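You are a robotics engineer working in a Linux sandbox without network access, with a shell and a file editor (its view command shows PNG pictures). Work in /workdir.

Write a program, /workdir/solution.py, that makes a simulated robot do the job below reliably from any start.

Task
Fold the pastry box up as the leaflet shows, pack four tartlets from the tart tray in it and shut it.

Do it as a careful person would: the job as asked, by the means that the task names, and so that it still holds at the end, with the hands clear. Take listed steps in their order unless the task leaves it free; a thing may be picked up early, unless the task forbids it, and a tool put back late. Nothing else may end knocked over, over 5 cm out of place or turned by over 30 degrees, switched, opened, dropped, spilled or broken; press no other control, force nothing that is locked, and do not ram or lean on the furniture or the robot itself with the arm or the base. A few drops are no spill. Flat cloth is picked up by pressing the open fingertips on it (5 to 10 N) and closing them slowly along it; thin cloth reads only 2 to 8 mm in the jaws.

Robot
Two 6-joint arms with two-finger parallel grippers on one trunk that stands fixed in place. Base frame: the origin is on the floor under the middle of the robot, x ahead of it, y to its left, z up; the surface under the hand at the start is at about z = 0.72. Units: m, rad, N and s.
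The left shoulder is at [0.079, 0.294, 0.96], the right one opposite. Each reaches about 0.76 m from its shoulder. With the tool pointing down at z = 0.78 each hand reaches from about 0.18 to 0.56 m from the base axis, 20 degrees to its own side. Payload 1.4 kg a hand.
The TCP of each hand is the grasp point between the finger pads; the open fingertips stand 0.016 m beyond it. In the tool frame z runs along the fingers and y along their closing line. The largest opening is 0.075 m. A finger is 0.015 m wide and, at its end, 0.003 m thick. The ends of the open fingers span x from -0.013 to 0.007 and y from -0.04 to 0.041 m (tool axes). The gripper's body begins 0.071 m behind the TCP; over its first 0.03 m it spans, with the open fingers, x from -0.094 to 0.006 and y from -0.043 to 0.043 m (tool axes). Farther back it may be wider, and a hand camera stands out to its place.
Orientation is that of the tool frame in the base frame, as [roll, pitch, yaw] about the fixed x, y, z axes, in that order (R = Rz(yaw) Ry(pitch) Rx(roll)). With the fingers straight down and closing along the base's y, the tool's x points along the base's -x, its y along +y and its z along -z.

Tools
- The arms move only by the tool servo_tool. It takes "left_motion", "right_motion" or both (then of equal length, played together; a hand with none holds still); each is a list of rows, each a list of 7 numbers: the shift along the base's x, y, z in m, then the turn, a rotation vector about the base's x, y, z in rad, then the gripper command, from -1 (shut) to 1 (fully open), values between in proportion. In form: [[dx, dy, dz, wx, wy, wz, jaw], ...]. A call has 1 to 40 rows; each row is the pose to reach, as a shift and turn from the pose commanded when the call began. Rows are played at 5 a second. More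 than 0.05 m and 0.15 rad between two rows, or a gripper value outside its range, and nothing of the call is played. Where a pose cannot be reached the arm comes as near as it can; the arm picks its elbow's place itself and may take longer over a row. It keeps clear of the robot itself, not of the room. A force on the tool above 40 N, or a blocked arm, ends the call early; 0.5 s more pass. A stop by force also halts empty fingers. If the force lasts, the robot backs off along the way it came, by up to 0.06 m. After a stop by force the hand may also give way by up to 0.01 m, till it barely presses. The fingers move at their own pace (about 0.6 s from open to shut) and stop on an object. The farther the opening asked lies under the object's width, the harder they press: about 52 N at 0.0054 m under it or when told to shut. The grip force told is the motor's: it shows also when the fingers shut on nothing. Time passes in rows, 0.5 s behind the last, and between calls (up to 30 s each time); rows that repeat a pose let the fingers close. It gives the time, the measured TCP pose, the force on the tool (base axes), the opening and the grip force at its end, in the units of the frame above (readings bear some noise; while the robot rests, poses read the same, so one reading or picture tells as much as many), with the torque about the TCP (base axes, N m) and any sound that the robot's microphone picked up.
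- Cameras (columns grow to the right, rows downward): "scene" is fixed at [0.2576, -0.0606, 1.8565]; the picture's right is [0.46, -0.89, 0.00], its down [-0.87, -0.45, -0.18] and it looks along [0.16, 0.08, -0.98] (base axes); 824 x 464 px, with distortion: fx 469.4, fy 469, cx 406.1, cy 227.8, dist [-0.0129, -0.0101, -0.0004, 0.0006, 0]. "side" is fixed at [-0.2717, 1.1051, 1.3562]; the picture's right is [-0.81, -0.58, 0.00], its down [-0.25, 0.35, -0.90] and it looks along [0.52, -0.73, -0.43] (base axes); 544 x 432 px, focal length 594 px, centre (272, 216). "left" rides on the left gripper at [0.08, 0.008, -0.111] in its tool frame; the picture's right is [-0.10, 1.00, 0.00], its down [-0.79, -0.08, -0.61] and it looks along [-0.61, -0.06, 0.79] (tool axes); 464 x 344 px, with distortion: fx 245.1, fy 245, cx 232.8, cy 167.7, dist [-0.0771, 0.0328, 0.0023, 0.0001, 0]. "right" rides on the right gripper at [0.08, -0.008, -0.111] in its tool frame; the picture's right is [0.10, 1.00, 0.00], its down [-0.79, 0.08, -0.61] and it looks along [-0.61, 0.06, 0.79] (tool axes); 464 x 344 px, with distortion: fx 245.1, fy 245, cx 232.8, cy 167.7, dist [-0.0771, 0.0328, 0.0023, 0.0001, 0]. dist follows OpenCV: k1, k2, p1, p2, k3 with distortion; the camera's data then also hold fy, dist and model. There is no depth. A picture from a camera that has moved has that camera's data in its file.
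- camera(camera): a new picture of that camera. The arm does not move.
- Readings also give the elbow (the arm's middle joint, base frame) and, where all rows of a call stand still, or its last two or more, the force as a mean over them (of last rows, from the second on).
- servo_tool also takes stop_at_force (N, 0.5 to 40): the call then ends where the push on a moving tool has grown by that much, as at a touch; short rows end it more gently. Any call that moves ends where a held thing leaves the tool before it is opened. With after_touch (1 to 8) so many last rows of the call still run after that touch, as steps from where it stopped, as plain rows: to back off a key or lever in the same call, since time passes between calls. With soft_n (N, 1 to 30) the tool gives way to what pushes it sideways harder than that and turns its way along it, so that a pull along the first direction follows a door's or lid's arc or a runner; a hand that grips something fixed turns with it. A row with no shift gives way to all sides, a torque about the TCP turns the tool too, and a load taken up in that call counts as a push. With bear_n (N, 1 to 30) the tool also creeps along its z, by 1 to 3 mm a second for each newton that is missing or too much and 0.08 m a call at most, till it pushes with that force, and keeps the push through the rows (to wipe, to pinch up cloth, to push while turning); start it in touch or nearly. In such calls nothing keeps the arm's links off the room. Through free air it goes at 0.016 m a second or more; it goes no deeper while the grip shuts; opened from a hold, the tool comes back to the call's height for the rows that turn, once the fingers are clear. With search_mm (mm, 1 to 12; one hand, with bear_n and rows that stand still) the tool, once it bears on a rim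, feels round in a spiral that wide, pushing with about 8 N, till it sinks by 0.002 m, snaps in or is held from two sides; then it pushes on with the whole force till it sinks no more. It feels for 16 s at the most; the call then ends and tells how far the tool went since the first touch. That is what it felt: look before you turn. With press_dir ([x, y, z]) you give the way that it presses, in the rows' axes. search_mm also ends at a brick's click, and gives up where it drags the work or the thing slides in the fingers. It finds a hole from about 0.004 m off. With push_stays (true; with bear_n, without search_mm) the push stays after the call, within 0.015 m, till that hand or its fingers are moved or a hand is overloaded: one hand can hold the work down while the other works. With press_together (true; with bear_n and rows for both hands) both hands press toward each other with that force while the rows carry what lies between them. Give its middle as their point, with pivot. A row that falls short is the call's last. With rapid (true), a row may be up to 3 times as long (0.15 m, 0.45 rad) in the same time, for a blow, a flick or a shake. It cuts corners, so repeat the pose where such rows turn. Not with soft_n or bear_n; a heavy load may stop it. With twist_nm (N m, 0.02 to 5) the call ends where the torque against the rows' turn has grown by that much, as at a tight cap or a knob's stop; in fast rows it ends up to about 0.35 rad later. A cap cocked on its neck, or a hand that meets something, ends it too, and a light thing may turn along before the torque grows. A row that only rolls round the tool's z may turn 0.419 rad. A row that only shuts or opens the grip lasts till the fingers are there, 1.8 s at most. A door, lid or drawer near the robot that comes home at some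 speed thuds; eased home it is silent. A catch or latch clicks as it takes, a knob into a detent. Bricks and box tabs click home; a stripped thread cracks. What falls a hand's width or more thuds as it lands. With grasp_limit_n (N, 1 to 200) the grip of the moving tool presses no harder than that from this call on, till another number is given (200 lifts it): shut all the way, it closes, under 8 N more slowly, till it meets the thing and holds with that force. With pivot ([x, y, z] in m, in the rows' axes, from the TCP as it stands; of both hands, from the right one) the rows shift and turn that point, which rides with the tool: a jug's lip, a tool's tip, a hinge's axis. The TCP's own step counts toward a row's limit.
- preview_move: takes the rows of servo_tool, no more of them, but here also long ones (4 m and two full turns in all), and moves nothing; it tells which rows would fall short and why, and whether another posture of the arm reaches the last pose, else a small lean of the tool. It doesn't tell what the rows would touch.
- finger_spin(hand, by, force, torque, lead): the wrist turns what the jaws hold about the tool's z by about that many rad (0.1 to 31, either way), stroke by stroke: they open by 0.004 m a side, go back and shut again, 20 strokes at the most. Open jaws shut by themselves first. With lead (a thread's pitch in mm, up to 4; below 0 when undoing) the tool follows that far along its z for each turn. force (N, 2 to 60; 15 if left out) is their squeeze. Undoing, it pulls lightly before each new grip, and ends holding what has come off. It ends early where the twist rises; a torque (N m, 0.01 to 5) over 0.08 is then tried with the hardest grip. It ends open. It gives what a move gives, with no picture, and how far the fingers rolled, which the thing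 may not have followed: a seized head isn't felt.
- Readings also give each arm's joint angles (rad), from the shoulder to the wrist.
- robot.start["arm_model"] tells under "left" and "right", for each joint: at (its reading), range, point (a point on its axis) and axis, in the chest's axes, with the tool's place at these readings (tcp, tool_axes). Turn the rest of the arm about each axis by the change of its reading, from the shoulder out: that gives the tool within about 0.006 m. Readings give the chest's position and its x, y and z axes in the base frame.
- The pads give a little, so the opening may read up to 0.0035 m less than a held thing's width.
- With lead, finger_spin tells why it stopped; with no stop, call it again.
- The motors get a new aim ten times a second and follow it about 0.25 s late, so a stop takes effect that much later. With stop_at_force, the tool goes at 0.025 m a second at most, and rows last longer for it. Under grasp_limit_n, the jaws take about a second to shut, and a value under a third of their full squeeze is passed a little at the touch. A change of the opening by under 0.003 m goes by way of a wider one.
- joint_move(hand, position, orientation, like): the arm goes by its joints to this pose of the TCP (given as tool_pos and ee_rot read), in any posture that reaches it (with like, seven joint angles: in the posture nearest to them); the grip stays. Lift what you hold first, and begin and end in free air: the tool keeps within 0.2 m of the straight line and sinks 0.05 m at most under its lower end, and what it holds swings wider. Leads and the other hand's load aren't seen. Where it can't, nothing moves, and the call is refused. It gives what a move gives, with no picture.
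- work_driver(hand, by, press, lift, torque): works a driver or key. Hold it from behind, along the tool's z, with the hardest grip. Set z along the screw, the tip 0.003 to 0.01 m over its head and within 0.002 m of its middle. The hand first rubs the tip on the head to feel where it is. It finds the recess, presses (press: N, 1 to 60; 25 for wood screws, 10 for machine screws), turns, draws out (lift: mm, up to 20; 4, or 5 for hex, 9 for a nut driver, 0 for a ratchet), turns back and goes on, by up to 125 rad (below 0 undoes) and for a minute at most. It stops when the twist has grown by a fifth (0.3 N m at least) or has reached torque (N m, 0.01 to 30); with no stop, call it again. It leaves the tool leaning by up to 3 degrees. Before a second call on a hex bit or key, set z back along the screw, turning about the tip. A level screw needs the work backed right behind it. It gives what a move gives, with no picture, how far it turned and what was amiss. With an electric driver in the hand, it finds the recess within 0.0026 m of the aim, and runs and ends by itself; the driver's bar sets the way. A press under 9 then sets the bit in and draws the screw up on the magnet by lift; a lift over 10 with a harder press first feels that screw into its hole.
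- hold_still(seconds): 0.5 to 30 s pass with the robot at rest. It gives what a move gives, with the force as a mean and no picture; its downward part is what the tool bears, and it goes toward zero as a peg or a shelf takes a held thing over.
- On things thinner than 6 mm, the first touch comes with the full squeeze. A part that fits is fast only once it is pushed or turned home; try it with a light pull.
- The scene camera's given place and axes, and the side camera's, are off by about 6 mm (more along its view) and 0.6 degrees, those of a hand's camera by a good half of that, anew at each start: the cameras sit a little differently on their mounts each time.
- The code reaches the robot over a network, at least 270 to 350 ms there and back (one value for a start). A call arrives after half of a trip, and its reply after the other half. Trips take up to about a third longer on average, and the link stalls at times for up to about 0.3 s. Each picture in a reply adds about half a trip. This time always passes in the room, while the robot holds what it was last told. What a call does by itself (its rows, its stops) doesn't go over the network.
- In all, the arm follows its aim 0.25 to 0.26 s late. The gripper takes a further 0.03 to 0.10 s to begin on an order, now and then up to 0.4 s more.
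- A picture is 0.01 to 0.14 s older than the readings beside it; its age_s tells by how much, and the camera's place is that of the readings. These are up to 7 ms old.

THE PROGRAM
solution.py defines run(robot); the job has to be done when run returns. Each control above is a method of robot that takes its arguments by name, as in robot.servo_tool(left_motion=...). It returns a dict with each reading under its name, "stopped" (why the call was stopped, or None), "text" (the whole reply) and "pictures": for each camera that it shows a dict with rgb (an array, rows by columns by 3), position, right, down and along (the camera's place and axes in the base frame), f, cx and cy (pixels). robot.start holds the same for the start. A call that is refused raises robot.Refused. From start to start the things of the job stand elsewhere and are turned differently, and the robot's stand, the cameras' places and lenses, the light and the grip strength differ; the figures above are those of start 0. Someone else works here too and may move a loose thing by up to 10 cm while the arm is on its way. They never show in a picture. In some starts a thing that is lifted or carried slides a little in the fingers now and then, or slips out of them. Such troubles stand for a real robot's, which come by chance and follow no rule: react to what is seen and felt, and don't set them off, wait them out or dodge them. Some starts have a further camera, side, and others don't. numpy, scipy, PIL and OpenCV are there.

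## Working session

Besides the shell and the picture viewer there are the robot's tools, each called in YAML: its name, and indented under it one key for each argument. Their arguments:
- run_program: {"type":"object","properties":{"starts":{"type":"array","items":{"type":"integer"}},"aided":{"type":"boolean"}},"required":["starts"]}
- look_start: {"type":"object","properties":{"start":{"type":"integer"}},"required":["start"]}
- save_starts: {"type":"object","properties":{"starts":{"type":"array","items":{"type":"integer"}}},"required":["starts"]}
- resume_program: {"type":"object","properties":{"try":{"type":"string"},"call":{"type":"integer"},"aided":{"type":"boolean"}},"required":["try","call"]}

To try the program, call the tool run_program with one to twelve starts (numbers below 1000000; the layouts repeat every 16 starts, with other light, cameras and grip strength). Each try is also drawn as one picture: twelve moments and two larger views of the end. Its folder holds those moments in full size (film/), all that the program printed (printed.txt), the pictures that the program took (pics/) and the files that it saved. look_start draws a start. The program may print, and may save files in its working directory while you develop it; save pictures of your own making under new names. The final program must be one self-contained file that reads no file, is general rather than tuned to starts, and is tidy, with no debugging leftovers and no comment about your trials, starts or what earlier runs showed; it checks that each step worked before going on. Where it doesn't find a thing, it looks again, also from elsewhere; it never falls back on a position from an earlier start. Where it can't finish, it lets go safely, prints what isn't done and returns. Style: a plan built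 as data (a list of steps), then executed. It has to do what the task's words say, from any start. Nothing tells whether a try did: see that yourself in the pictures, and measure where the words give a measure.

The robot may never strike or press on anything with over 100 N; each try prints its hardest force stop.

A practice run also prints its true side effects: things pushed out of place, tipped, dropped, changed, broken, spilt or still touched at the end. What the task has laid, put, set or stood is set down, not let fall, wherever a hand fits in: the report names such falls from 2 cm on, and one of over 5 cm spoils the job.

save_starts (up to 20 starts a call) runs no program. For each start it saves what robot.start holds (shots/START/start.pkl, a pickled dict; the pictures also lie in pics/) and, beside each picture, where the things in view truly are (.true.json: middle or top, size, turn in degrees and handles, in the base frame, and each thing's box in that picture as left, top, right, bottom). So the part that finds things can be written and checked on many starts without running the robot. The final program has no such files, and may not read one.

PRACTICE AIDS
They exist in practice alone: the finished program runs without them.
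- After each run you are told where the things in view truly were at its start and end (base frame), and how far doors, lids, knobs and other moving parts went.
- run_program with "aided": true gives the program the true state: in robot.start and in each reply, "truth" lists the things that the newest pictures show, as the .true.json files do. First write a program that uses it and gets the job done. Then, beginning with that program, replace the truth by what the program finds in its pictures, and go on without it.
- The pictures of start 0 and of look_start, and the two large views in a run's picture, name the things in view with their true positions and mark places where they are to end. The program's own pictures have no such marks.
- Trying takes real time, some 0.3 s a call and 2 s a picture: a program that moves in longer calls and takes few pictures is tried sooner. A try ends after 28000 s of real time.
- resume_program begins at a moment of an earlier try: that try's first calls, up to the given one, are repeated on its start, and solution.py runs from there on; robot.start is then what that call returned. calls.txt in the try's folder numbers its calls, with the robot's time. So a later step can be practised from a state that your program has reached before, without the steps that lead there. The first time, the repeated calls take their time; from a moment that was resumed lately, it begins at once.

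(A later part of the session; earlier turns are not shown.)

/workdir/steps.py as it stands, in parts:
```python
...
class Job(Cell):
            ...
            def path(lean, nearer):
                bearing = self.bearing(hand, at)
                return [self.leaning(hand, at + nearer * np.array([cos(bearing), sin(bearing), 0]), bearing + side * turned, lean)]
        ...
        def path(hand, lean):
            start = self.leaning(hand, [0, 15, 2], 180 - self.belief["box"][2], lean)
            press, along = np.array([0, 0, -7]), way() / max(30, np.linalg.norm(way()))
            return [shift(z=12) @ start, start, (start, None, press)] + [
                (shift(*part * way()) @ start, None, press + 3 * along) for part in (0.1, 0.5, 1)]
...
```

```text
truly, at the start (base frame, m): pastry box middle [0.423, 0.003, 0.721], turned 8.0 degrees; tartlet middle [0.617, -0.223, 0.733], turned 126.0 degrees; pastry box inside top [0.423, 0.005, 0.723], turned 8.0 degrees; tartlet middle [0.541, -0.232, 0.733], turned 149.0 degrees; tartlet middle [0.689, -0.198, 0.733], turned 103.0 degrees; tartlet middle [0.468, -0.257, 0.733], turned 172.0 degrees; pastry box left side middle [0.324, -0.01, 0.721], turned to 0.0 degrees (shut 90.0, open 0.0); pastry box left back ear middle [0.31, 0.094, 0.721], turned to 0.0 degrees (shut 90.0, open 0.0); pastry box left front ear middle [0.338, -0.115, 0.721], turned to 0.0 degrees (shut 90.0, open 0.0); pastry box back wall middle [0.409, 0.108, 0.721], turned to -0.0 degrees (shut 90.0, open 0.0); pastry box left lid wing middle [0.305, 0.197, 0.721], turned to 0.0 degrees (shut 90.0, open 0.0); pastry box front wall middle [0.437, -0.101, 0.721], turned to -0.0 degrees (shut 90.0, open 0.0); pastry box lid middle [0.395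, 0.207, 0.721], turned to 0.0 degrees (shut 90.0, open 0.0); pastry box inner wall middle [0.443, -0.144, 0.721], turned to 0.0 degrees (shut 90.0, open 0.0); pastry box wall top middle [0.44, -0.123, 0.721], turned to 0.0 degrees (shut 90.0, open 0.0); pastry box right side middle [0.522, 0.017, 0.721], turned to 0.0 degrees (shut 90.0, open 0.0)
truly, at the end (base frame, m): pastry box middle [0.381, 0.117, 0.721], turned -2.0 degrees; tartlet middle [0.419, 0.147, 0.732], turned 157.0 degrees; pastry box inside top [0.381, 0.119, 0.723], turned -2.0 degrees; tartlet middle [0.347, 0.155, 0.732], turned 143.0 degrees; tartlet middle [0.349, 0.091, 0.732], turned 115.0 degrees; tartlet middle [0.416, 0.089, 0.732], turned -149.0 degrees; pump valve middle [0.37, -0.607, 0.73], turned -90.0 degrees; hopper lid middle [0.46, -0.507, 0.736], turned -90.0 degrees; dishcloth middle [0.415, 0.652, 0.725]; seal ring middle [0.445, -0.607, 0.724], turned -90.0 degrees; seal ring middle [0.445, -0.682, 0.724], turned -90.0 degrees; pastry box left lid wing middle [0.293, 0.204, 0.831], turned to 2.9 degrees (shut 90.0, open 0.0); pump barrel middle [0.53, -0.607, 0.755], turned -90.0 degrees; pastry box lid middle [0.384, 0.202, 0.829], turned to 55.5 degrees (shut 90.0, open 0.0); pastry box lid flap middle [0.383, 0.163, 0.905], turned to 76.5 degrees (shut 90.0, open 0.0); pastry box left back ear middle [0.323, 0.204, 0.74], turned to 85.4 degrees (shut 90.0, open 0.0)
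truly, parts that move: pastry box left side turns from 90 (shut) to 0 (open) degrees: 0 at the start, -1.2 to 138.1 on the way, 88.7 at the end; pastry box left back ear turns from 90 (shut) to 0 (open) degrees: 0 at the start, -5.8 to 162.1 on the way, 85.4 at the end; pastry box left front ear turns from 90 (shut) to 0 (open) degrees: 0 at the start, -5.3 to 152.7 on the way, 89.4 at the end; pastry box back wall turns from 90 (shut) to 0 (open) degrees: -0 at the start, -3.6 to 91.1 on the way, 79.4 at the end; pastry box left lid wing turns from 90 (shut) to 0 (open) degrees: 0 at the start, -2.3 to 134 on the way, 2.9 at the end; pastry box front wall turns from 90 (shut) to 0 (open) degrees: -0 at the start, -0 to 93 on the way, 89.3 at the end; pastry box lid turns from 90 (shut) to 0 (open) degrees: 0 at the start, -14.6 to 92.1 on the way, 55.5 at the end; pastry box inner wall turns from 90 (shut) to 0 (open) degrees: 0 at the start, -3.8 to 108.8 on the way, 98.4 at the end
Try 1 to shut the lid failed: the box is not where it was.

start 109: the program ran to its end; ended at 1180 s after 518 calls; force stops 0; side effects: none; picture: runs/106_start109/film.png
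truly, at the start (base frame, m): pastry box middle [0.431, 0.116, 0.721], turned -174.0 degrees; tartlet middle [0.642, -0.248, 0.733], turned -40.0 degrees; pastry box inside top [0.431, 0.114, 0.723], turned -174.0 degrees; tartlet middle [0.49, -0.259, 0.733], turned -86.0 degrees; tartlet middle [0.717, -0.235, 0.733], turned -17.0 degrees; tartlet middle [0.566, -0.246, 0.733], turned -63.0 degrees; pastry box right side middle [0.332, 0.106, 0.721], turned to 0.0 degrees (shut 90.0, open 0.0); pastry box right back ear middle [0.342, 0.002, 0.721], turned to 0.0 degrees (shut 90.0, open 0.0); pastry box back wall middle [0.442, 0.011, 0.721], turned to -0.0 degrees (shut 90.0, open 0.0); pastry box right front ear middle [0.321, 0.211, 0.721], turned to 0.0 degrees (shut 90.0, open 0.0); pastry box right lid wing middle [0.362, -0.1, 0.721], turned to 0.0 degrees (shut 90.0, open 0.0); pastry box front wall middle [0.421, 0.221, 0.721], turned to -0.0 degrees (shut 90.0, open 0.0); pastry box wall top middle [0.418, 0.242, 0.721], turned to 0.0 degrees (shut 90.0, open 0.0); pastry box lid middle [0.452, -0.088, 0.721], turned to 0.0 degrees (shut 90.0, open 0.0); pastry box left side middle [0.531, 0.126, 0.721], turned to 0.0 degrees (shut 90.0, open 0.0); pastry box inner wall middle [0.416, 0.264, 0.721], turned to 0.0 degrees (shut 90.0, open 0.0)
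truly, at the end (base frame, m): pastry box middle [0.38, 0.065, 0.721], turned 0.0 degrees; tartlet middle [0.412, 0.104, 0.732], turned 13.0 degrees; pastry box inside top [0.38, 0.067, 0.723], turned 0.0 degrees; tartlet middle [0.352, 0.101, 0.732], turned -20.0 degrees; tartlet middle [0.417, 0.037, 0.732], turned -25.0 degrees; tartlet middle [0.349, 0.033, 0.732], turned -41.0 degrees; pump valve middle [0.32, -0.607, 0.73], turned -90.0 degrees; hopper lid middle [0.41, -0.507, 0.736], turned -90.0 degrees; seal ring middle [0.395, -0.607, 0.724], turned -90.0 degrees; seal ring middle [0.395, -0.682, 0.724], turned -90.0 degrees; pump barrel middle [0.48, -0.607, 0.755], turned -90.0 degrees; piston middle [0.555, -0.607, 0.769], turned -90.0 degrees; piston middle [0.555, -0.682, 0.769], turned -90.0 degrees; push bar middle [0.302, -0.85, 0.732], turned -90.0 degrees; pastry box left back ear middle [0.319, 0.148, 0.74], turned to 89.4 degrees (shut 90.0, open 0.0); pastry box back wall middle [0.38, 0.153, 0.74], turned to 86.1 degrees (shut 90.0, open 0.0)
truly, parts that move: pastry box right side turns from 90 (shut) to 0 (open) degrees: 0 at the start, -2 to 146.5 on the way, 90.7 at the end; pastry box right back ear turns from 90 (shut) to 0 (open) degrees: 0 at the start, -27.9 to 160.1 on the way, 89.2 at the end; pastry box back wall turns from 90 (shut) to 0 (open) degrees: -0 at the start, -5.7 to 90.7 on the way, 86.1 at the end; pastry box right front ear turns from 90 (shut) to 0 (open) degrees: 0 at the start, -24.6 to 145.6 on the way, 89.5 at the end; pastry box right lid wing turns from 90 (shut) to 0 (open) degrees: 0 at the start, -0.9 to 149.5 on the way, 88.9 at the end; pastry box front wall turns from 90 (shut) to 0 (open) degrees: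 -0 at the start, -0 to 93.2 on the way, 89.3 at the end; pastry box wall top turns from 90 (shut) to 0 (open) degrees: 0 at the start, 0 to 97.1 on the way, 81.1 at the end; pastry box lid turns from 90 (shut) to 0 (open) degrees: 0 at the start, -3.1 to 95.6 on the way, 95.6 at the end

start 111: the program ran to its end; ended at 1154 s after 498 calls; force stops 1, the hardest at 40 N; side effects: none; picture: runs/106_start111/film.png
truly, at the start (base frame, m): pastry box middle [0.449, 0.165, 0.721], turned -23.0 degrees; tartlet middle [0.537, -0.273, 0.733], turned -54.0 degrees; pastry box inside top [0.45, 0.166, 0.723], turned -23.0 degrees; tartlet middle [0.464, -0.252, 0.733], turned -77.0 degrees; tartlet middle [0.387, -0.247, 0.733], turned -100.0 degrees; tartlet middle [0.613, -0.278, 0.733], turned -31.0 degrees; pastry box left front ear middle [0.316, 0.105, 0.721], turned to 0.0 degrees (shut 90.0, open 0.0); pastry box inner wall middle [0.392, 0.027, 0.721], turned to 0.0 degrees (shut 90.0, open 0.0); pastry box wall top middle [0.4, 0.047, 0.721], turned to 0.0 degrees (shut 90.0, open 0.0); pastry box front wall middle [0.409, 0.067, 0.721], turned to -0.0 degrees (shut 90.0, open 0.0); pastry box left side middle [0.357, 0.203, 0.721], turned to 0.0 degrees (shut 90.0, open 0.0); pastry box right front ear middle [0.501, 0.028, 0.721], turned to 0.0 degrees (shut 90.0, open 0.0); pastry box right side middle [0.542, 0.126, 0.721], turned to 0.0 degrees (shut 90.0, open 0.0); tart tray middle [0.5, -0.262, 0.724], turned -100.0 degrees; pastry box left back ear middle [0.397, 0.299, 0.721], turned to 0.0 degrees (shut 90.0, open 0.0); pastry box back wall middle [0.49, 0.262, 0.721], turned to -0.0 degrees (shut 90.0, open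 0.0)
truly, at the end (base frame, m): pastry box middle [0.391, 0.052, 0.721], turned -2.0 degrees; tartlet middle [0.427, 0.089, 0.732], turned 1.0 degrees; pastry box inside top [0.391, 0.054, 0.723], turned -2.0 degrees; tartlet middle [0.362, 0.09, 0.732], turned -33.0 degrees; tartlet middle [0.423, 0.021, 0.732], turned 51.0 degrees; tartlet middle [0.358, 0.022, 0.732], turned -54.0 degrees; pump valve middle [0.37, -0.607, 0.73], turned -90.0 degrees; dishcloth middle [0.415, 0.652, 0.725]; hopper lid middle [0.46, -0.507, 0.736], turned -90.0 degrees; seal ring middle [0.445, -0.607, 0.724], turned -90.0 degrees; seal ring middle [0.445, -0.682, 0.724], turned -90.0 degrees; pump barrel middle [0.53, -0.607, 0.755], turned -90.0 degrees; push bar middle [0.352, -0.85, 0.732], turned -90.0 degrees; cocoa bowl middle [0.432, 0.84, 0.747], turned -90.0 degrees; piston middle [0.605, -0.607, 0.769], turned -90.0 degrees; tart tray middle [0.5, -0.262, 0.724], turned -100.0 degrees
truly, parts that move: pastry box left front ear turns from 90 (shut) to 0 (open) degrees: 0 at the start, -3.7 to 140 on the way, 89.4 at the end; pastry box inner wall turns from 90 (shut) to 0 (open) degrees: 0 at the start, 0 to 108.7 on the way, 93.8 at the end; pastry box wall top turns from 90 (shut) to 0 (open) degrees: 0 at the start, 0 to 98.3 on the way, 85.1 at the end; pastry box front wall turns from 90 (shut) to 0 (open) degrees: -0 at the start, -0 to 93 on the way, 89.2 at the end; pastry box left side turns from 90 (shut) to 0 (open) degrees: 0 at the start, -0.7 to 137.1 on the way, 89.4 at the end; pastry box right front ear turns from 90 (shut) to 0 (open) degrees: 0 at the start, -26 to 146.2 on the way, 89.4 at the end; pastry box right side turns from 90 (shut)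 to 0 (open) degrees: 0 at the start, -0.3 to 146.9 on the way, 89.4 at the end; pastry box left back ear turns from 90 (shut) to 0 (open) degrees: 0 at the start, -3.7 to 155.4 on the way, 89.5 at the end
```

View /workdir/runs/106_start105/film.png

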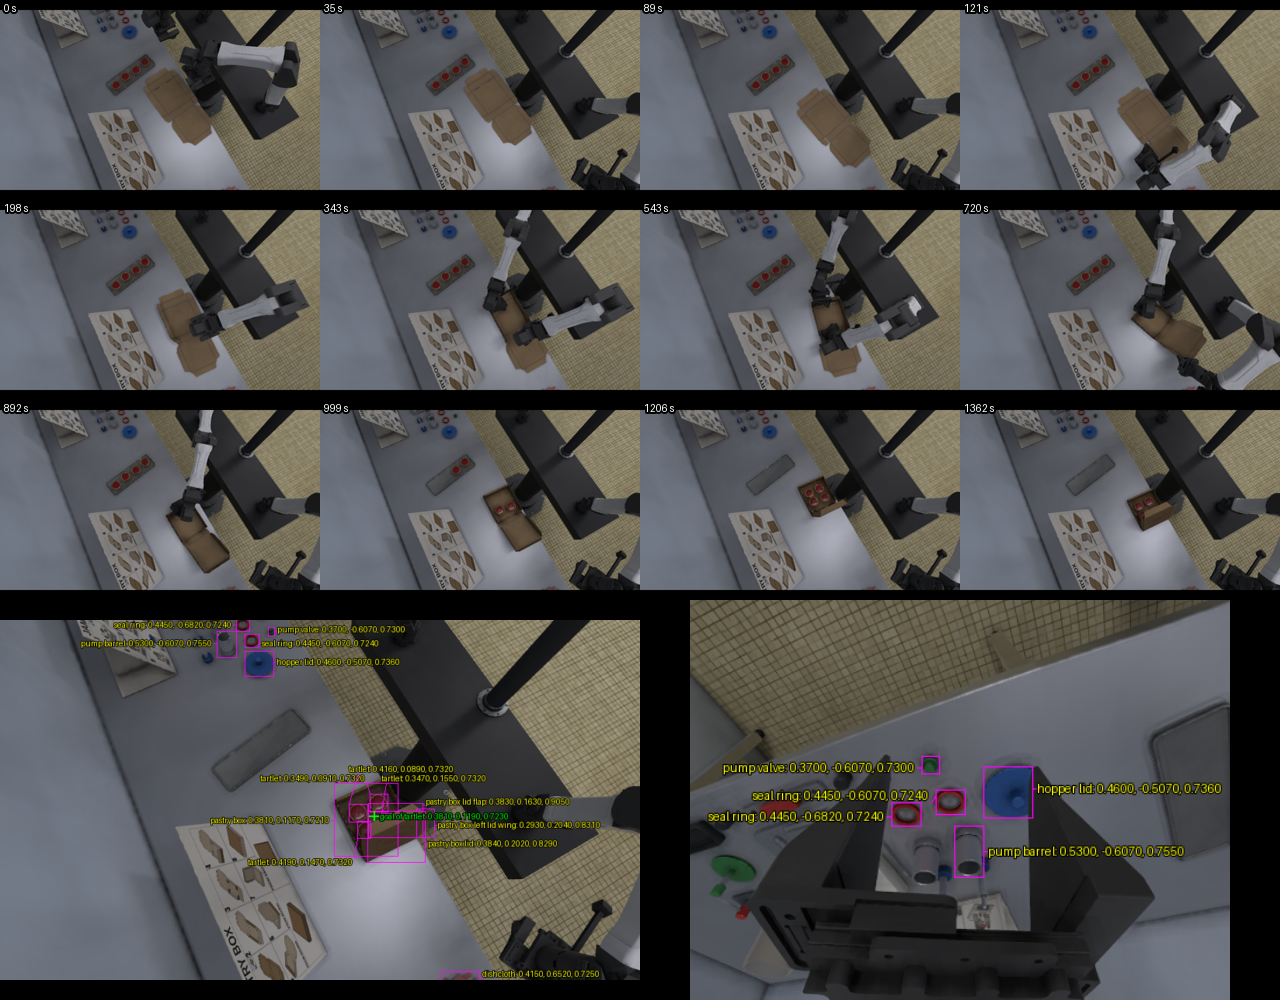

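```bash
cd /workdir; cp solution.py old/solution_106.py; ls runs/106_start105 runs/106_start105/film; tail -150 runs/106_start105/calls.txt | cut -c1-170 | grep -n -i "stop\|force" | head -20; head -5 runs/106_start105/calls.txt | cut -c1-200; ls runs/106_start103/pics
```

```text
runs/106_start105:
calls.txt
film
film.png
pics
printed.txt
solution.py

runs/106_start105/film:
00_0s.png
01_35s.png
02_89s.png
03_121s.png
04_198s.png
05_343s.png
06_543s.png
07_720s.png
08_892s.png
09_999s.png
10_1206s.png
11_1362s.png
1 4.3 s servo_tool
2 7.4 s servo_tool
3 7.8 s camera
4 8.7 s camera
5 9.4 s camera
000_left.json
000_left.png
000_right.json
000_right.png
000_scene.json
000_scene.png
000_side.json
000_side.png
004_scene.json
004_scene.png
005_scene.json
005_scene.png
006_scene.json
006_scene.png
009_left.json
009_left.png
011_left.json
011_left.png
014_left.json
014_left.png
016_left.json
016_left.png
019_scene.json
019_scene.png
020_scene.json
020_scene.png
023_left.json
023_left.png
026_scene.json
026_scene.png
029_left.json
029_left.png
032_scene.json
032_scene.png
035_left.json
035_left.png
```

```bash
cd /workdir && cat > sheet.py <<'E'
"""sheet.py RUNDIR FIRST LAST COLS SCALE [cams] -> v/a.png"""
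import sys,glob,cv2,numpy as np,os
d,a,b,cols,sc=sys.argv[1],int(sys.argv[2]),int(sys.argv[3]),int(sys.argv[4]),float(sys.argv[5]); cams=sys.argv[6].split(',') if len(sys.argv)>6 else None
ims=[]
for f in sorted(glob.glob(f'runs/{d}/pics/*.png')):
    n,c=os.path.basename(f)[:-4].split('_')
    if a<=int(n)<=b and (not cams or c in cams):
        im=cv2.imread(f); im=(255*np.clip(im/np.percentile(im,99.5),0,1)**0.8).astype(np.uint8)
        im=cv2.resize(im,(int(464*sc),int(344*sc)),interpolation=cv2.INTER_AREA); cv2.putText(im,n+c[0],(3,14),0,0.5,(0,255,255),1); ims.append(im)
ims+=[ims[0]*0]*(-len(ims)%cols)
cv2.imwrite('v/a.png',np.vstack([np.hstack(ims[i:i+cols]) for i in range(0,len(ims),cols)])); print(len(ims))
E
python3 sheet.py 106_start103 0 40 4 0.8; cp v/a.png v/b.png; ls runs/106_start105/pics | grep png | tr '\n' ' ' | tail -c 900; echo; cat runs/106_start105/printed.txt; sed -n 480,620p runs/106_start105/calls.txt | awk '{printf "%s:%s:%s ",$1,$2,substr($4,1,3)} NF>4{print}' | cut -c1-2500
```

```text
20
eft.png 141_left.png 143_left.png 150_left.png 154_right.png 162_right.png 164_right.png 168_left.png 177_left.png 179_left.png 188_left.png 192_left.png 196_right.png 205_right.png 207_right.png 216_right.png 221_left.png 228_left.png 231_left.png 242_left.png 245_left.png 248_right.png 296_right.png 301_left.png 308_left.png 311_right.png 325_left.png 336_left.png 338_left.png 352_left.png 354_left.png 368_left.png 377_left.png 396_left.png 398_left.png 414_left.png 416_left.png 429_left.png 440_right.png 442_scene.png 444_right.png 459_right.png 461_scene.png 463_right.png 478_right.png 480_scene.png 482_right.png 498_right.png 500_scene.png 502_right.png 519_right.png 521_scene.png 523_right.png 530_left.png 539_right.png 547_left.png 555_right.png 584_right.png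 587_scene.png 589_left.png 592_right.png 606_right.png 613_left.png 622_right.png 629_left.png 639_right.png 669_right.png 
Try 1 to shut the lid failed: the box is not where it was.
480:1101.4:ser 481:1101.8:cam 482:1110.4:ser 483:1111.5:ser 484:1112.6:ser 485:1113.6:ser 486:1116.5:ser 487:1119.5:ser 488:1121.1:ser 489:1122.6:ser 490:1123.0:cam 491:1125.9:ser 492:1127.1:ser 493:1128.5:ser 494:1130.1:ser 495:1131.1:ser 496:1132.8:ser 497:1137.9:ser 498:1138.2:cam 499:1141.0:ser 500:1142.3:ser 501:1143.8:ser 502:1144.9:ser 503:1146.0:ser 504:1148.0:ser 505:1148.4:cam 506:1150.9:ser 507:1152.0:ser 508:1153.3:ser 509:1154.3:ser 510:1155.4:ser 511:1156.4:ser 512:1157.9:ser 513:1159.0:ser 514:1160.1:ser 515:1161.2:ser 516:1163.2:ser 517:1164.5:ser 518:1165.5:ser 519:1166.6:ser 520:1167.7:ser 521:1169.8:ser 522:1171.2:ser 523:1172.3:ser 524:1173.3:ser 525:1174.4:ser 526:1175.5:ser 527:1176.7:ser 528:1177.8:ser 529:1178.8:ser 530:1181.9:ser 531:1186.6:ser 532:1195.5:hol 533:1198.4:ser 534:1198.8:cam 535:1205.8:ser 536:1206.1:cam 537:1212.7:ser 538:1213.1:cam 539:1219.0:ser 540:1223.8:ser 541:1224.1:cam 542:1225.8:ser 543:1227.0:ser 544:1228.0:ser 545:1231.7:ser 546:1233.0:ser 547:1234.2:ser 548:1236.1:ser 549:1237.2:ser 550:1238.3:ser 551:1239.4:ser 552:1240.7:ser 553:1243.6:ser 554:1247.4:ser 555:1247.7:cam 556:1250.0:ser 557:1251.1:ser 558:1252.2:ser 559:1253.3:ser 560:1256.0:ser 561:1259.1:ser 562:1259.5:cam 563:1267.0:ser 564:1269.1:ser 565:1270.8:ser 566:1271.8:ser 567:1272.9:ser 568:1275.7:ser 569:1278.4:ser 570:1278.8:cam 571:1281.9:ser 572:1283.0:ser 573:1284.0:ser 574:1285.1:ser 575:1286.8:ser 576:1291.3:ser 577:1291.7:cam 578:1294.8:ser 579:1296.0:ser 580:1297.0:ser 581:1298.5:ser 582:1299.6:ser 583:1301.0:ser 584:1302.0:ser 585:1304.4:ser 586:1305.4:ser 587:1305.8:cam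 588:1307.9:ser 589:1309.0:ser 590:1310.2:ser 591:1311.3:ser 592:1312.4:ser 593:1313.5:ser 594:1314.9:ser 595:1316.0:ser 596:1317.0:ser 597:1318.1:ser 598:1320.5:ser 599:1321.7:ser 600:1322.8:ser 601:1323.8:ser 602:1324.9:ser 603:1326.9:ser 604:1328.5:ser 605:1329.6:ser 606:1330.6:ser 607:1331.7:ser 608:1332.7:ser 609:1333.8:ser 610:1334.8:ser 611:1335.9:ser 612:1338.9:ser 613:1343.7:ser 614:1352.5:hol 615:1355.6:ser 616:1356.0:cam 617:1361.7:ser 
```

View /workdir/v/b.png

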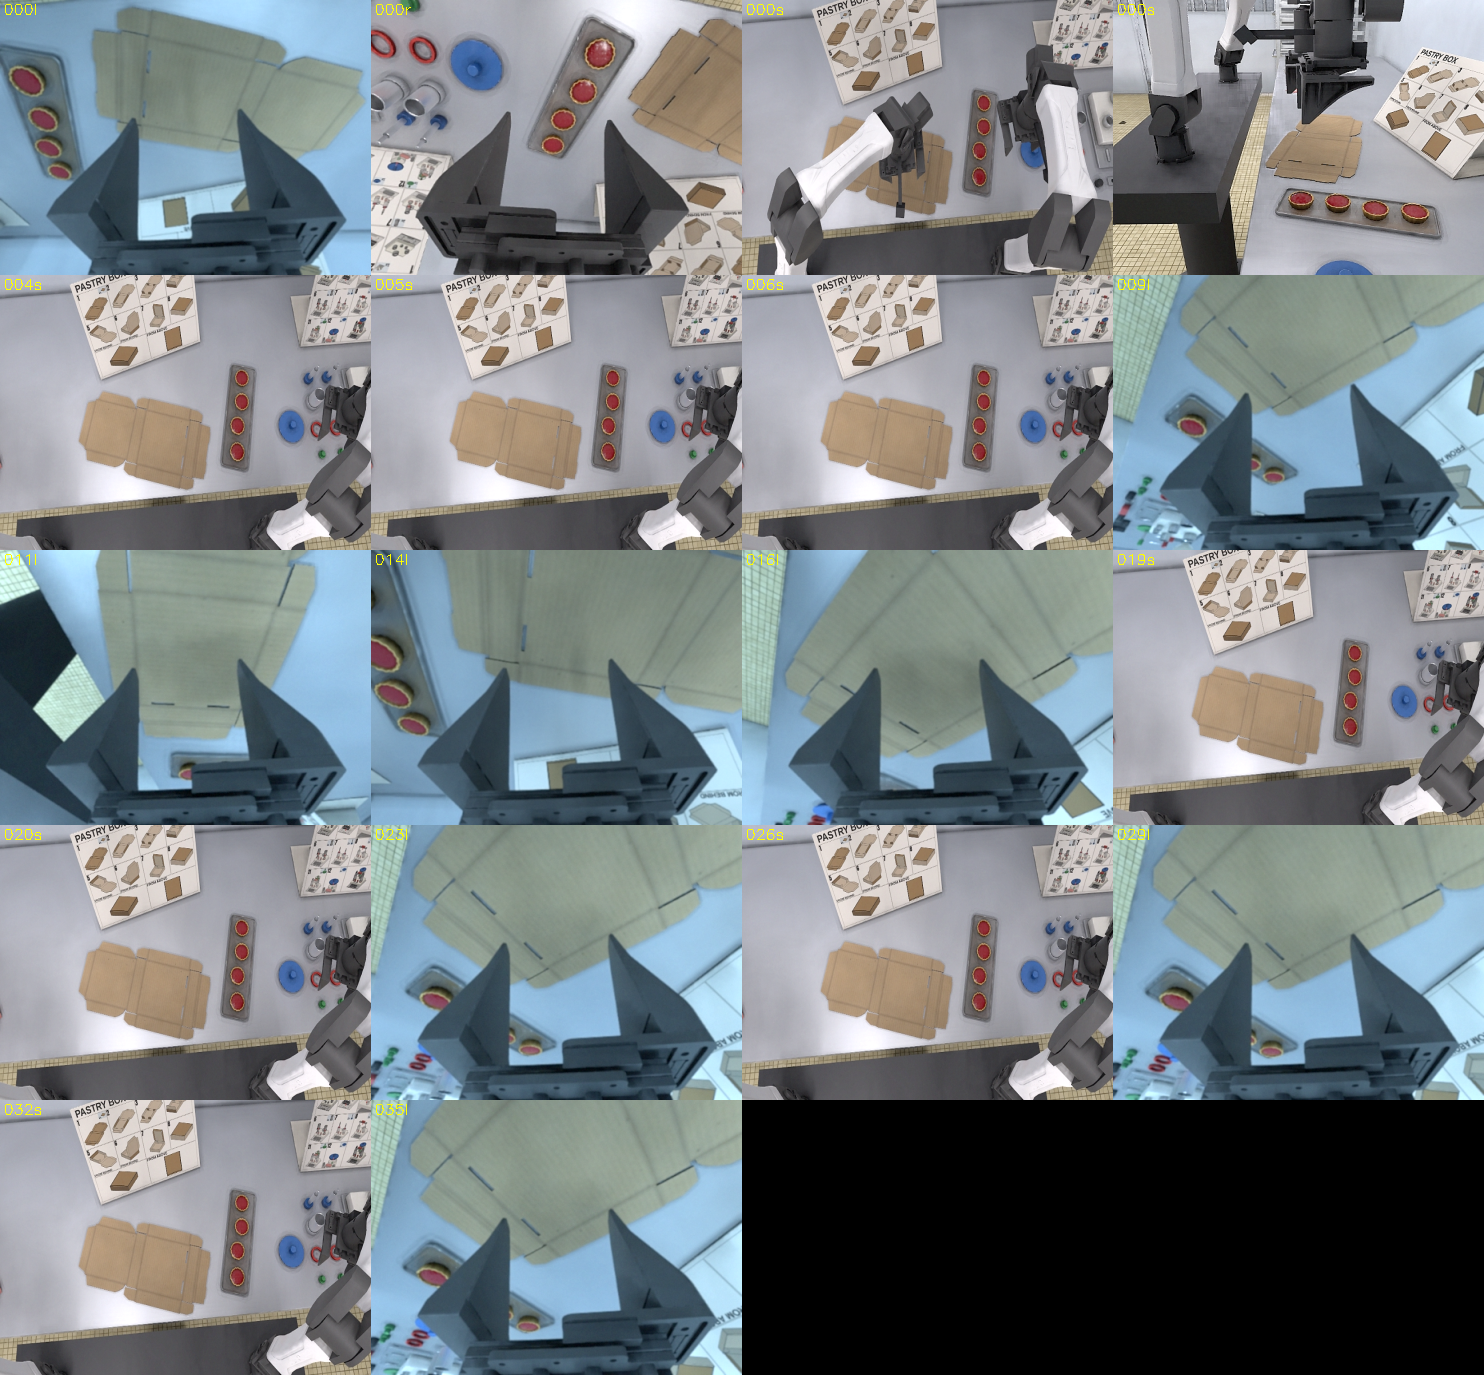

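```bash
cd /workdir && cat > t33.py <<'E'
import glob,re,cv2,numpy as np
np.set_printoptions(precision=2,suppress=True,linewidth=200)
def lr(f):
    im=cv2.GaussianBlur(cv2.imread(f)[:,:,::-1].astype(np.float32),(0,0),0.7); l=np.log(im+4); return np.dstack([l[...,0]-l[...,1],l[...,1]-l[...,2]]),im
seen={}
for d in sorted(glob.glob('runs/*_start*'))+glob.glob('shots/*'):
    n=int(re.findall(r'\d+',d)[-1])
    if glob.glob(d+'/pics/000_left.png') and (n not in seen or len(glob.glob(d+'/pics/*'))>len(glob.glob(seen[n]+'/pics/*'))): seen[n]=d
rows=[]
for n,d in sorted(seen.items()):
    for cam in ('left','right','scene'):
        fs=sorted(glob.glob(f'{d}/pics/*_{cam}.png'))
        if not fs: continue
        m,im=lr(fs[0]); med=np.median(m.reshape(-1,2),0)
        G=[]
        if cam!='scene':
            for f in fs[::max(1,len(fs)//8)]:
                m2,im2=lr(f); G.append([*np.median(m2[315:340,150:320].reshape(-1,2),0),np.median(im2[315:340,150:320,1])])
        G=np.array(G or [[0,0,0]])
        rows.append((n,cam,med,G.mean(0),G.std(0),len(G)))
for cam in ('left','right','scene'):
    R=[r for r in rows if r[1]==cam]; M=np.array([r[2] for r in R]); G=np.array([r[3] for r in R]); S=np.array([r[4] for r in R if r[5]>4] or [[0,0,0]])
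    print(cam,len(R),'median of start pic: mean',M.mean(0),'sd',M.std(0),'min',M.min(0),'max',M.max(0))
    print('   gripper: mean',G.mean(0),'sd',G.std(0),'min',G.min(0),'max',G.max(0),'within-run sd',S.mean(0),S.max(0))
    for r in sorted(R,key=lambda r:r[2].sum())[:4]+sorted(R,key=lambda r:r[2].sum())[-3:]: print('     ',r[0],r[2],r[3],r[4])
E
python3 t33.py; python3 sheet.py 106_start105 370 670 6 0.6 left,right
```

```text
left 88 median of start pic: mean [0.01 0.02] sd [0.05 0.05] min [-0.29 -0.18] max [0.11 0.12]
   gripper: mean [-0.    0.   17.61] sd [0.06 0.05 5.62] min [-0.33 -0.19  6.58] max [ 0.11  0.12 31.75] within-run sd [0.   0.01 2.6 ] [0.01 0.02 4.66]
      103 [-0.29 -0.18] [-0.33 -0.19 31.75] [0.01 0.   2.26]
      61 [-0.09 -0.08] [-0.09 -0.08 22.18] [0.   0.   1.88]
      81 [-0.11 -0.05] [-0.14 -0.06  9.58] [0.01 0.01 2.5 ]
      7 [-0.08 -0.05] [-0.09 -0.07 11.  ] [0.   0.01 2.02]
      79 [0.09 0.08] [ 0.07  0.05 17.16] [0.   0.01 1.97]
      22 [0.11 0.07] [ 0.11  0.07 15.52] [0.   0.   2.55]
      57 [0.08 0.1 ] [ 0.06  0.06 21.7 ] [0.   0.   2.34]
right 88 median of start pic: mean [-0.01 -0.01] sd [0.03 0.04] min [-0.11 -0.12] max [0.09 0.17]
   gripper: mean [-0.    0.   16.33] sd [0.04 0.05 5.79] min [-0.12 -0.12  6.23] max [ 0.11  0.19 34.22] within-run sd [0.01 0.01 3.64] [0.01 0.02 5.85]
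      61 [-0.07 -0.12] [-0.06 -0.12 24.8 ] [0.   0.01 5.76]
      32 [-0.09 -0.07] [-0.1  -0.06 11.19] [0.01 0.01 3.42]
      104 [-0.07 -0.07] [-0.07 -0.05 14.94] [0.  0.  3.1]
      7 [-0.07 -0.05] [-0.08 -0.04 12.53] [0.01 0.01 3.76]
      48 [0.07 0.04] [ 0.1   0.07 17.97] [0.01 0.01 5.85]
      42 [0.09 0.04] [ 0.11  0.06 12.57] [0.01 0.   4.07]
      40 [0.01 0.17] [ 0.03  0.19 21.53] [0.01 0.02 3.38]
scene 88 median of start pic: mean [-0.01 -0.02] sd [0.04 0.04] min [-0.1  -0.15] max [0.07 0.08]
   gripper: mean [0. 0. 0.] sd [0. 0. 0.] min [0. 0. 0.] max [0. 0. 0.] within-run sd [0. 0. 0.] [0 0 0]
      61 [-0.07 -0.15] [0. 0. 0.] [0. 0. 0.]
      104 [-0.09 -0.06] [0. 0. 0.] [0. 0. 0.]
      13 [-0.07 -0.08] [0. 0. 0.] [0. 0. 0.]
      47 [-0.09 -0.06] [0. 0. 0.] [0. 0. 0.]
      72 [0.05 0.05] [0. 0. 0.] [0. 0. 0.]
      53 [0.06 0.08] [0. 0. 0.] [0. 0. 0.]
      6 [0.07 0.08] [0. 0. 0.] [0. 0. 0.]
30
```

View /workdir/v/a.png

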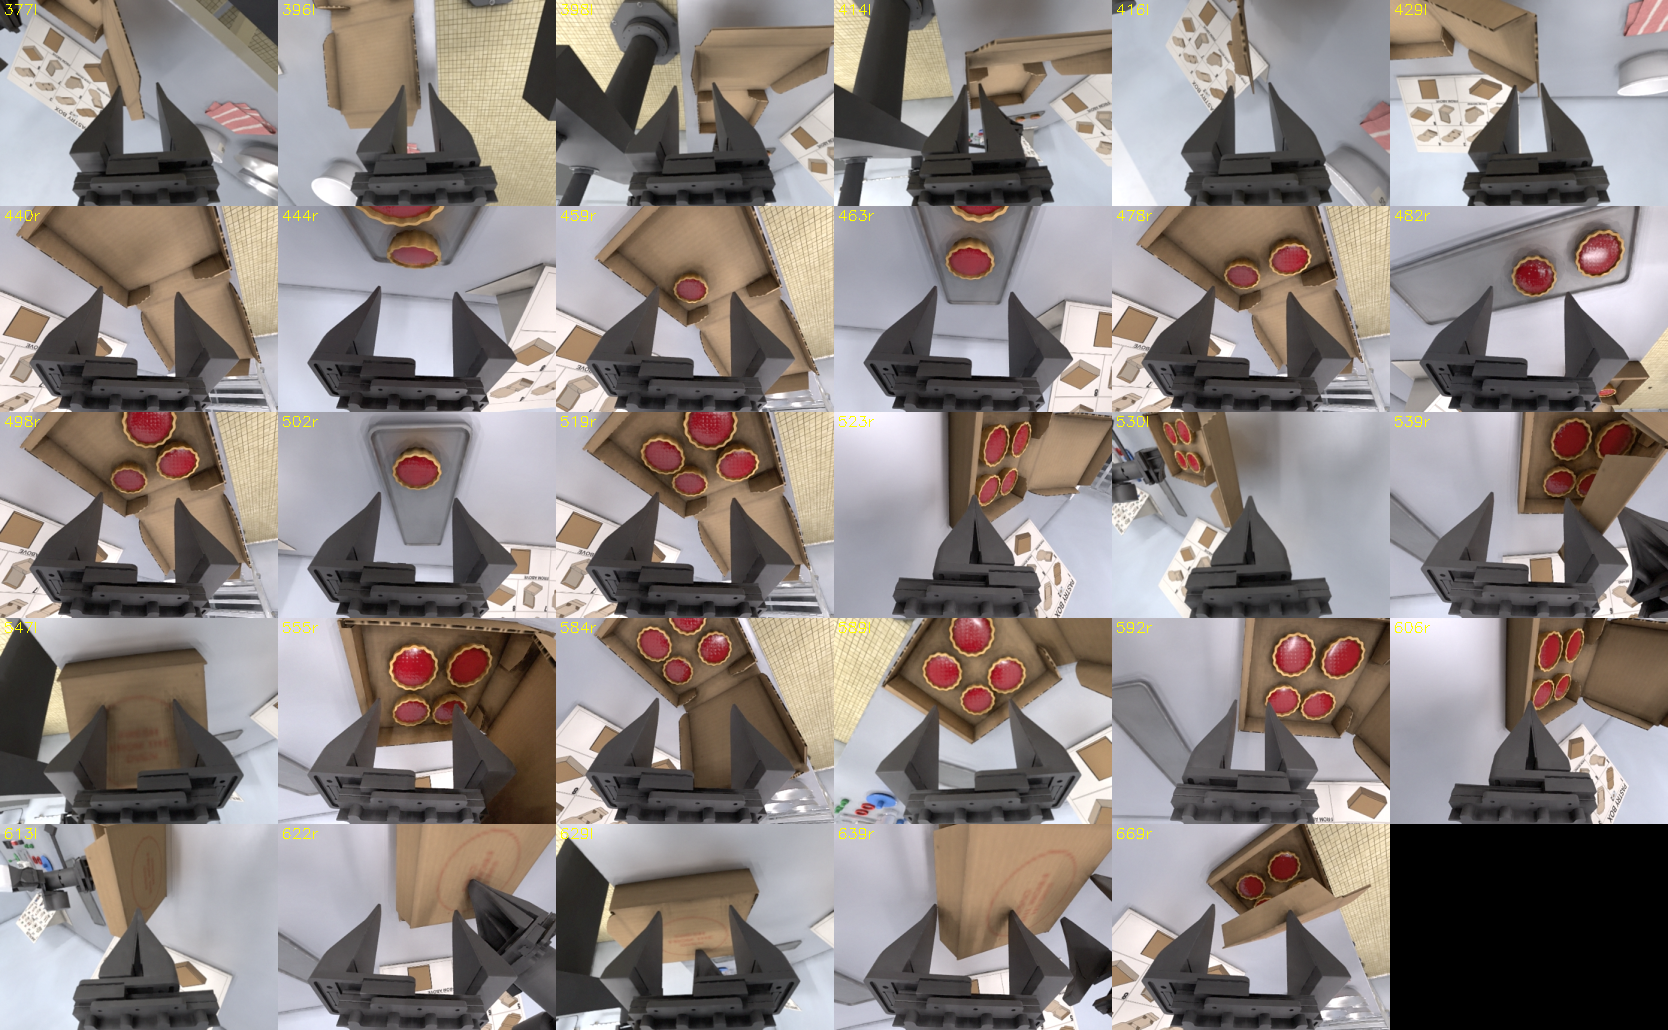

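```bash
cd /workdir && python3 sheet.py 106_start105 350 445 3 1.1 left,right; sed -n 325,400p runs/106_start105/calls.txt | awk '{printf "%s:%s:%s ",$1,$2,substr($4,1,3)} NF>4{print}' | cut -c1-2500
```

```text
12
325:769.9:ser 326:771.0:ser 327:772.1:ser 328:773.4:ser 329:774.8:ser 330:784.1:ser 331:784.5:cam 332:786.9:ser 333:787.9:ser 334:789.0:ser 335:790.0:ser 336:791.1:ser 337:792.1:ser 338:793.2:ser 339:794.2:ser 340:795.3:ser 341:796.4:ser 342:801.4:ser 343:802.5:ser 344:803.6:ser 345:804.6:ser 346:808.5:hol 347:811.1:ser 348:813.2:ser 349:813.5:cam 350:826.5:ser 351:826.8:cam 352:829.2:ser 353:830.3:ser 354:831.4:ser 355:832.4:ser 356:834.1:ser 357:837.0:ser 358:838.4:ser 359:839.5:ser 360:840.5:ser 361:844.4:hol 362:846.9:ser 363:848.0:ser 364:849.6:ser 365:850.6:ser 366:851.0:cam 367:856.8:ser 368:857.3:cam 369:859.7:ser 370:860.7:ser 371:861.9:ser 372:863.0:ser 373:864.8:ser 374:869.6:ser 375:870.8:ser 376:871.8:ser 377:872.9:ser 378:883.7:hol 379:885.8:ser 380:887.9:ser 381:888.2:cam 382:891.9:ser 383:893.3:ser 384:895.5:ser 385:896.6:ser 386:897.6:ser 387:898.9:ser 388:900.1:ser 389:903.0:ser 390:906.5:ser 391:906.9:cam 392:912.7:ser 393:913.1:cam 394:920.4:ser 395:920.7:cam 396:922.3:ser 397:923.3:ser 398:924.4:ser 399:925.4:ser 400:927.1:ser 
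```

View /workdir/v/a.png

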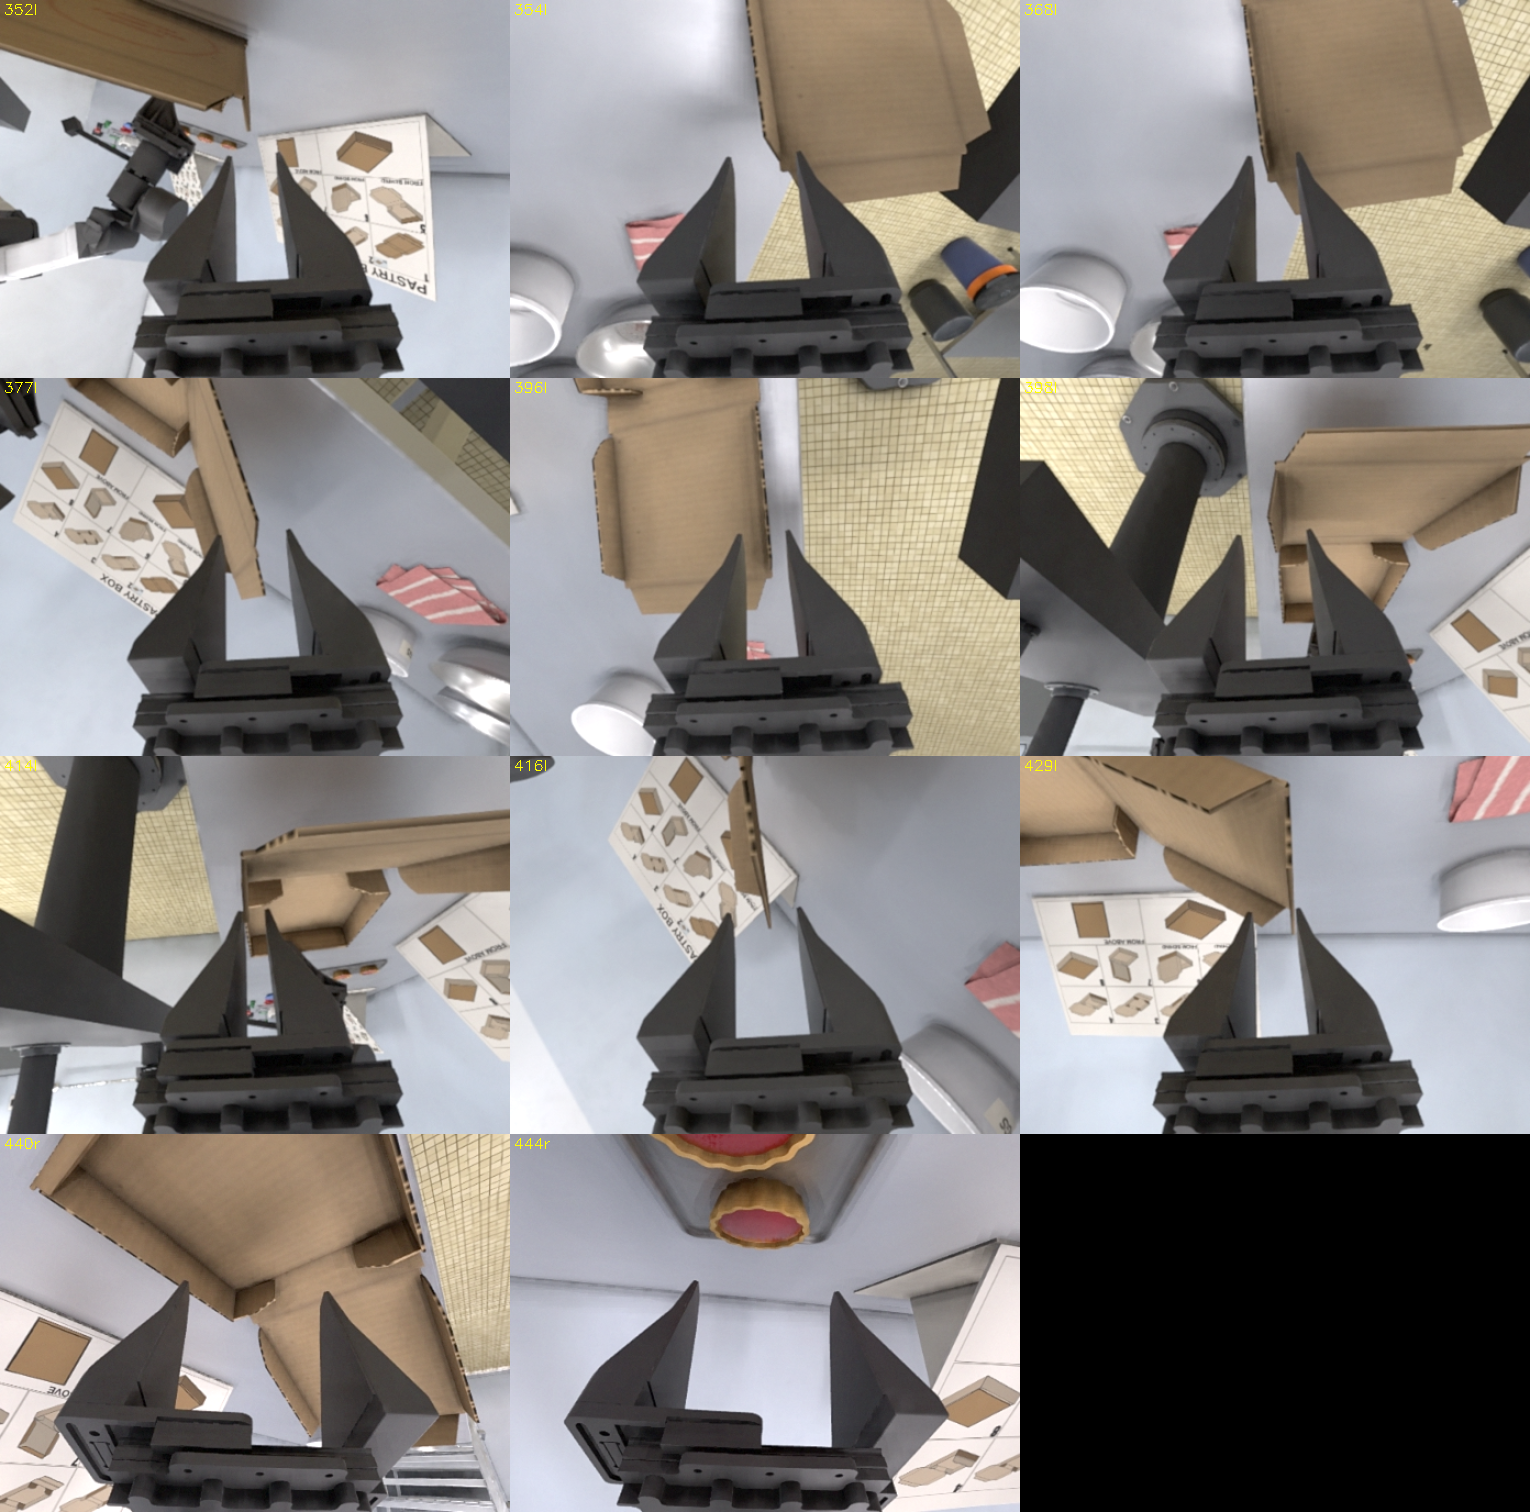

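```bash
cd /workdir && python3 - <<'E'
import cv2,glob,numpy as np
ims=[]
for s in (96,97,98,99,100,101,102,104,109,111):
    f=sorted(glob.glob(f'runs/106_start{s}/pics/*_right.png'))[-1]
    im=cv2.imread(f); im=(255*np.clip(im/np.percentile(im,99.5),0,1)**0.8).astype(np.uint8)[:230,40:424]; im=np.ascontiguousarray(im); cv2.putText(im,str(s),(3,14),0,0.5,(0,255,255),1); ims.append(im)
ims+=[ims[0]*0]*2
cv2.imwrite('v/b.png',np.vstack([np.hstack(ims[i:i+4]) for i in range(0,12,4)]))
E
ls runs/106_start101/pics | grep png | tr '\n' ' ' | tail -c 700; python3 sheet.py 106_start101 560 720 5 0.7; for s in 96 97 98 99 100 101 102 104 109 111; do echo $s $(awk '$3=="s" && $4=="hold_still"{printf "%.0f ",$2-p} {p=$2}' runs/106_start$s/calls.txt); done
```

```text
.png 340_right.png 354_left.png 367_left.png 369_left.png 381_left.png 384_left.png 395_left.png 404_left.png 415_left.png 417_left.png 431_left.png 433_left.png 448_left.png 450_left.png 460_left.png 471_right.png 473_scene.png 475_right.png 490_right.png 492_scene.png 494_right.png 507_right.png 509_scene.png 511_right.png 513_right.png 528_right.png 530_scene.png 532_right.png 534_right.png 549_right.png 551_scene.png 553_right.png 555_right.png 557_right.png 559_right.png 561_right.png 563_right.png 565_right.png 570_left.png 575_right.png 583_left.png 589_right.png 633_right.png 635_scene.png 637_left.png 640_right.png 647_left.png 654_right.png 661_left.png 671_right.png 705_right.png 20
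96 3 3 3 3 3 3 13 13 5 5 5 5 6 7 6 11 4 11 4 11 11 9
97 3 3 3 3 3 13 13 5 5 5 5 6 6 7 6 11 4 11 4 11 11 11 9
98 3 3 3 3 3 13 13 5 5 5 5 6 7 6 11 4 11 4 11 11 9
99 3 3 3 3 3 13 13 5 5 5 5 5 6 7 6 11 4 11 4 11 11 9
100 3 3 3 3 3 13 13 5 5 5 5 6 7 6 11 4 11 4 11 11 9
101 3 3 3 3 13 13 5 5 5 5 6 7 7 6 11 4 11 4 11 11 11 9 9
102 3 3 3 3 3 13 13 5 5 5 5 6 7 6 11 4 11 4 11 11 9
104 3 3 3 3 3 3 13 13 5 5 5 5 6 7 6 11 4 11 4 11 11 11 9
109 3 3 3 3 13 13 5 5 5 5 6 7 6 11 4 11 4 11 11 9
111 3 3 3 3 3 13 13 5 5 5 5 6 7 6 11 4 11 4 11 11 9
```

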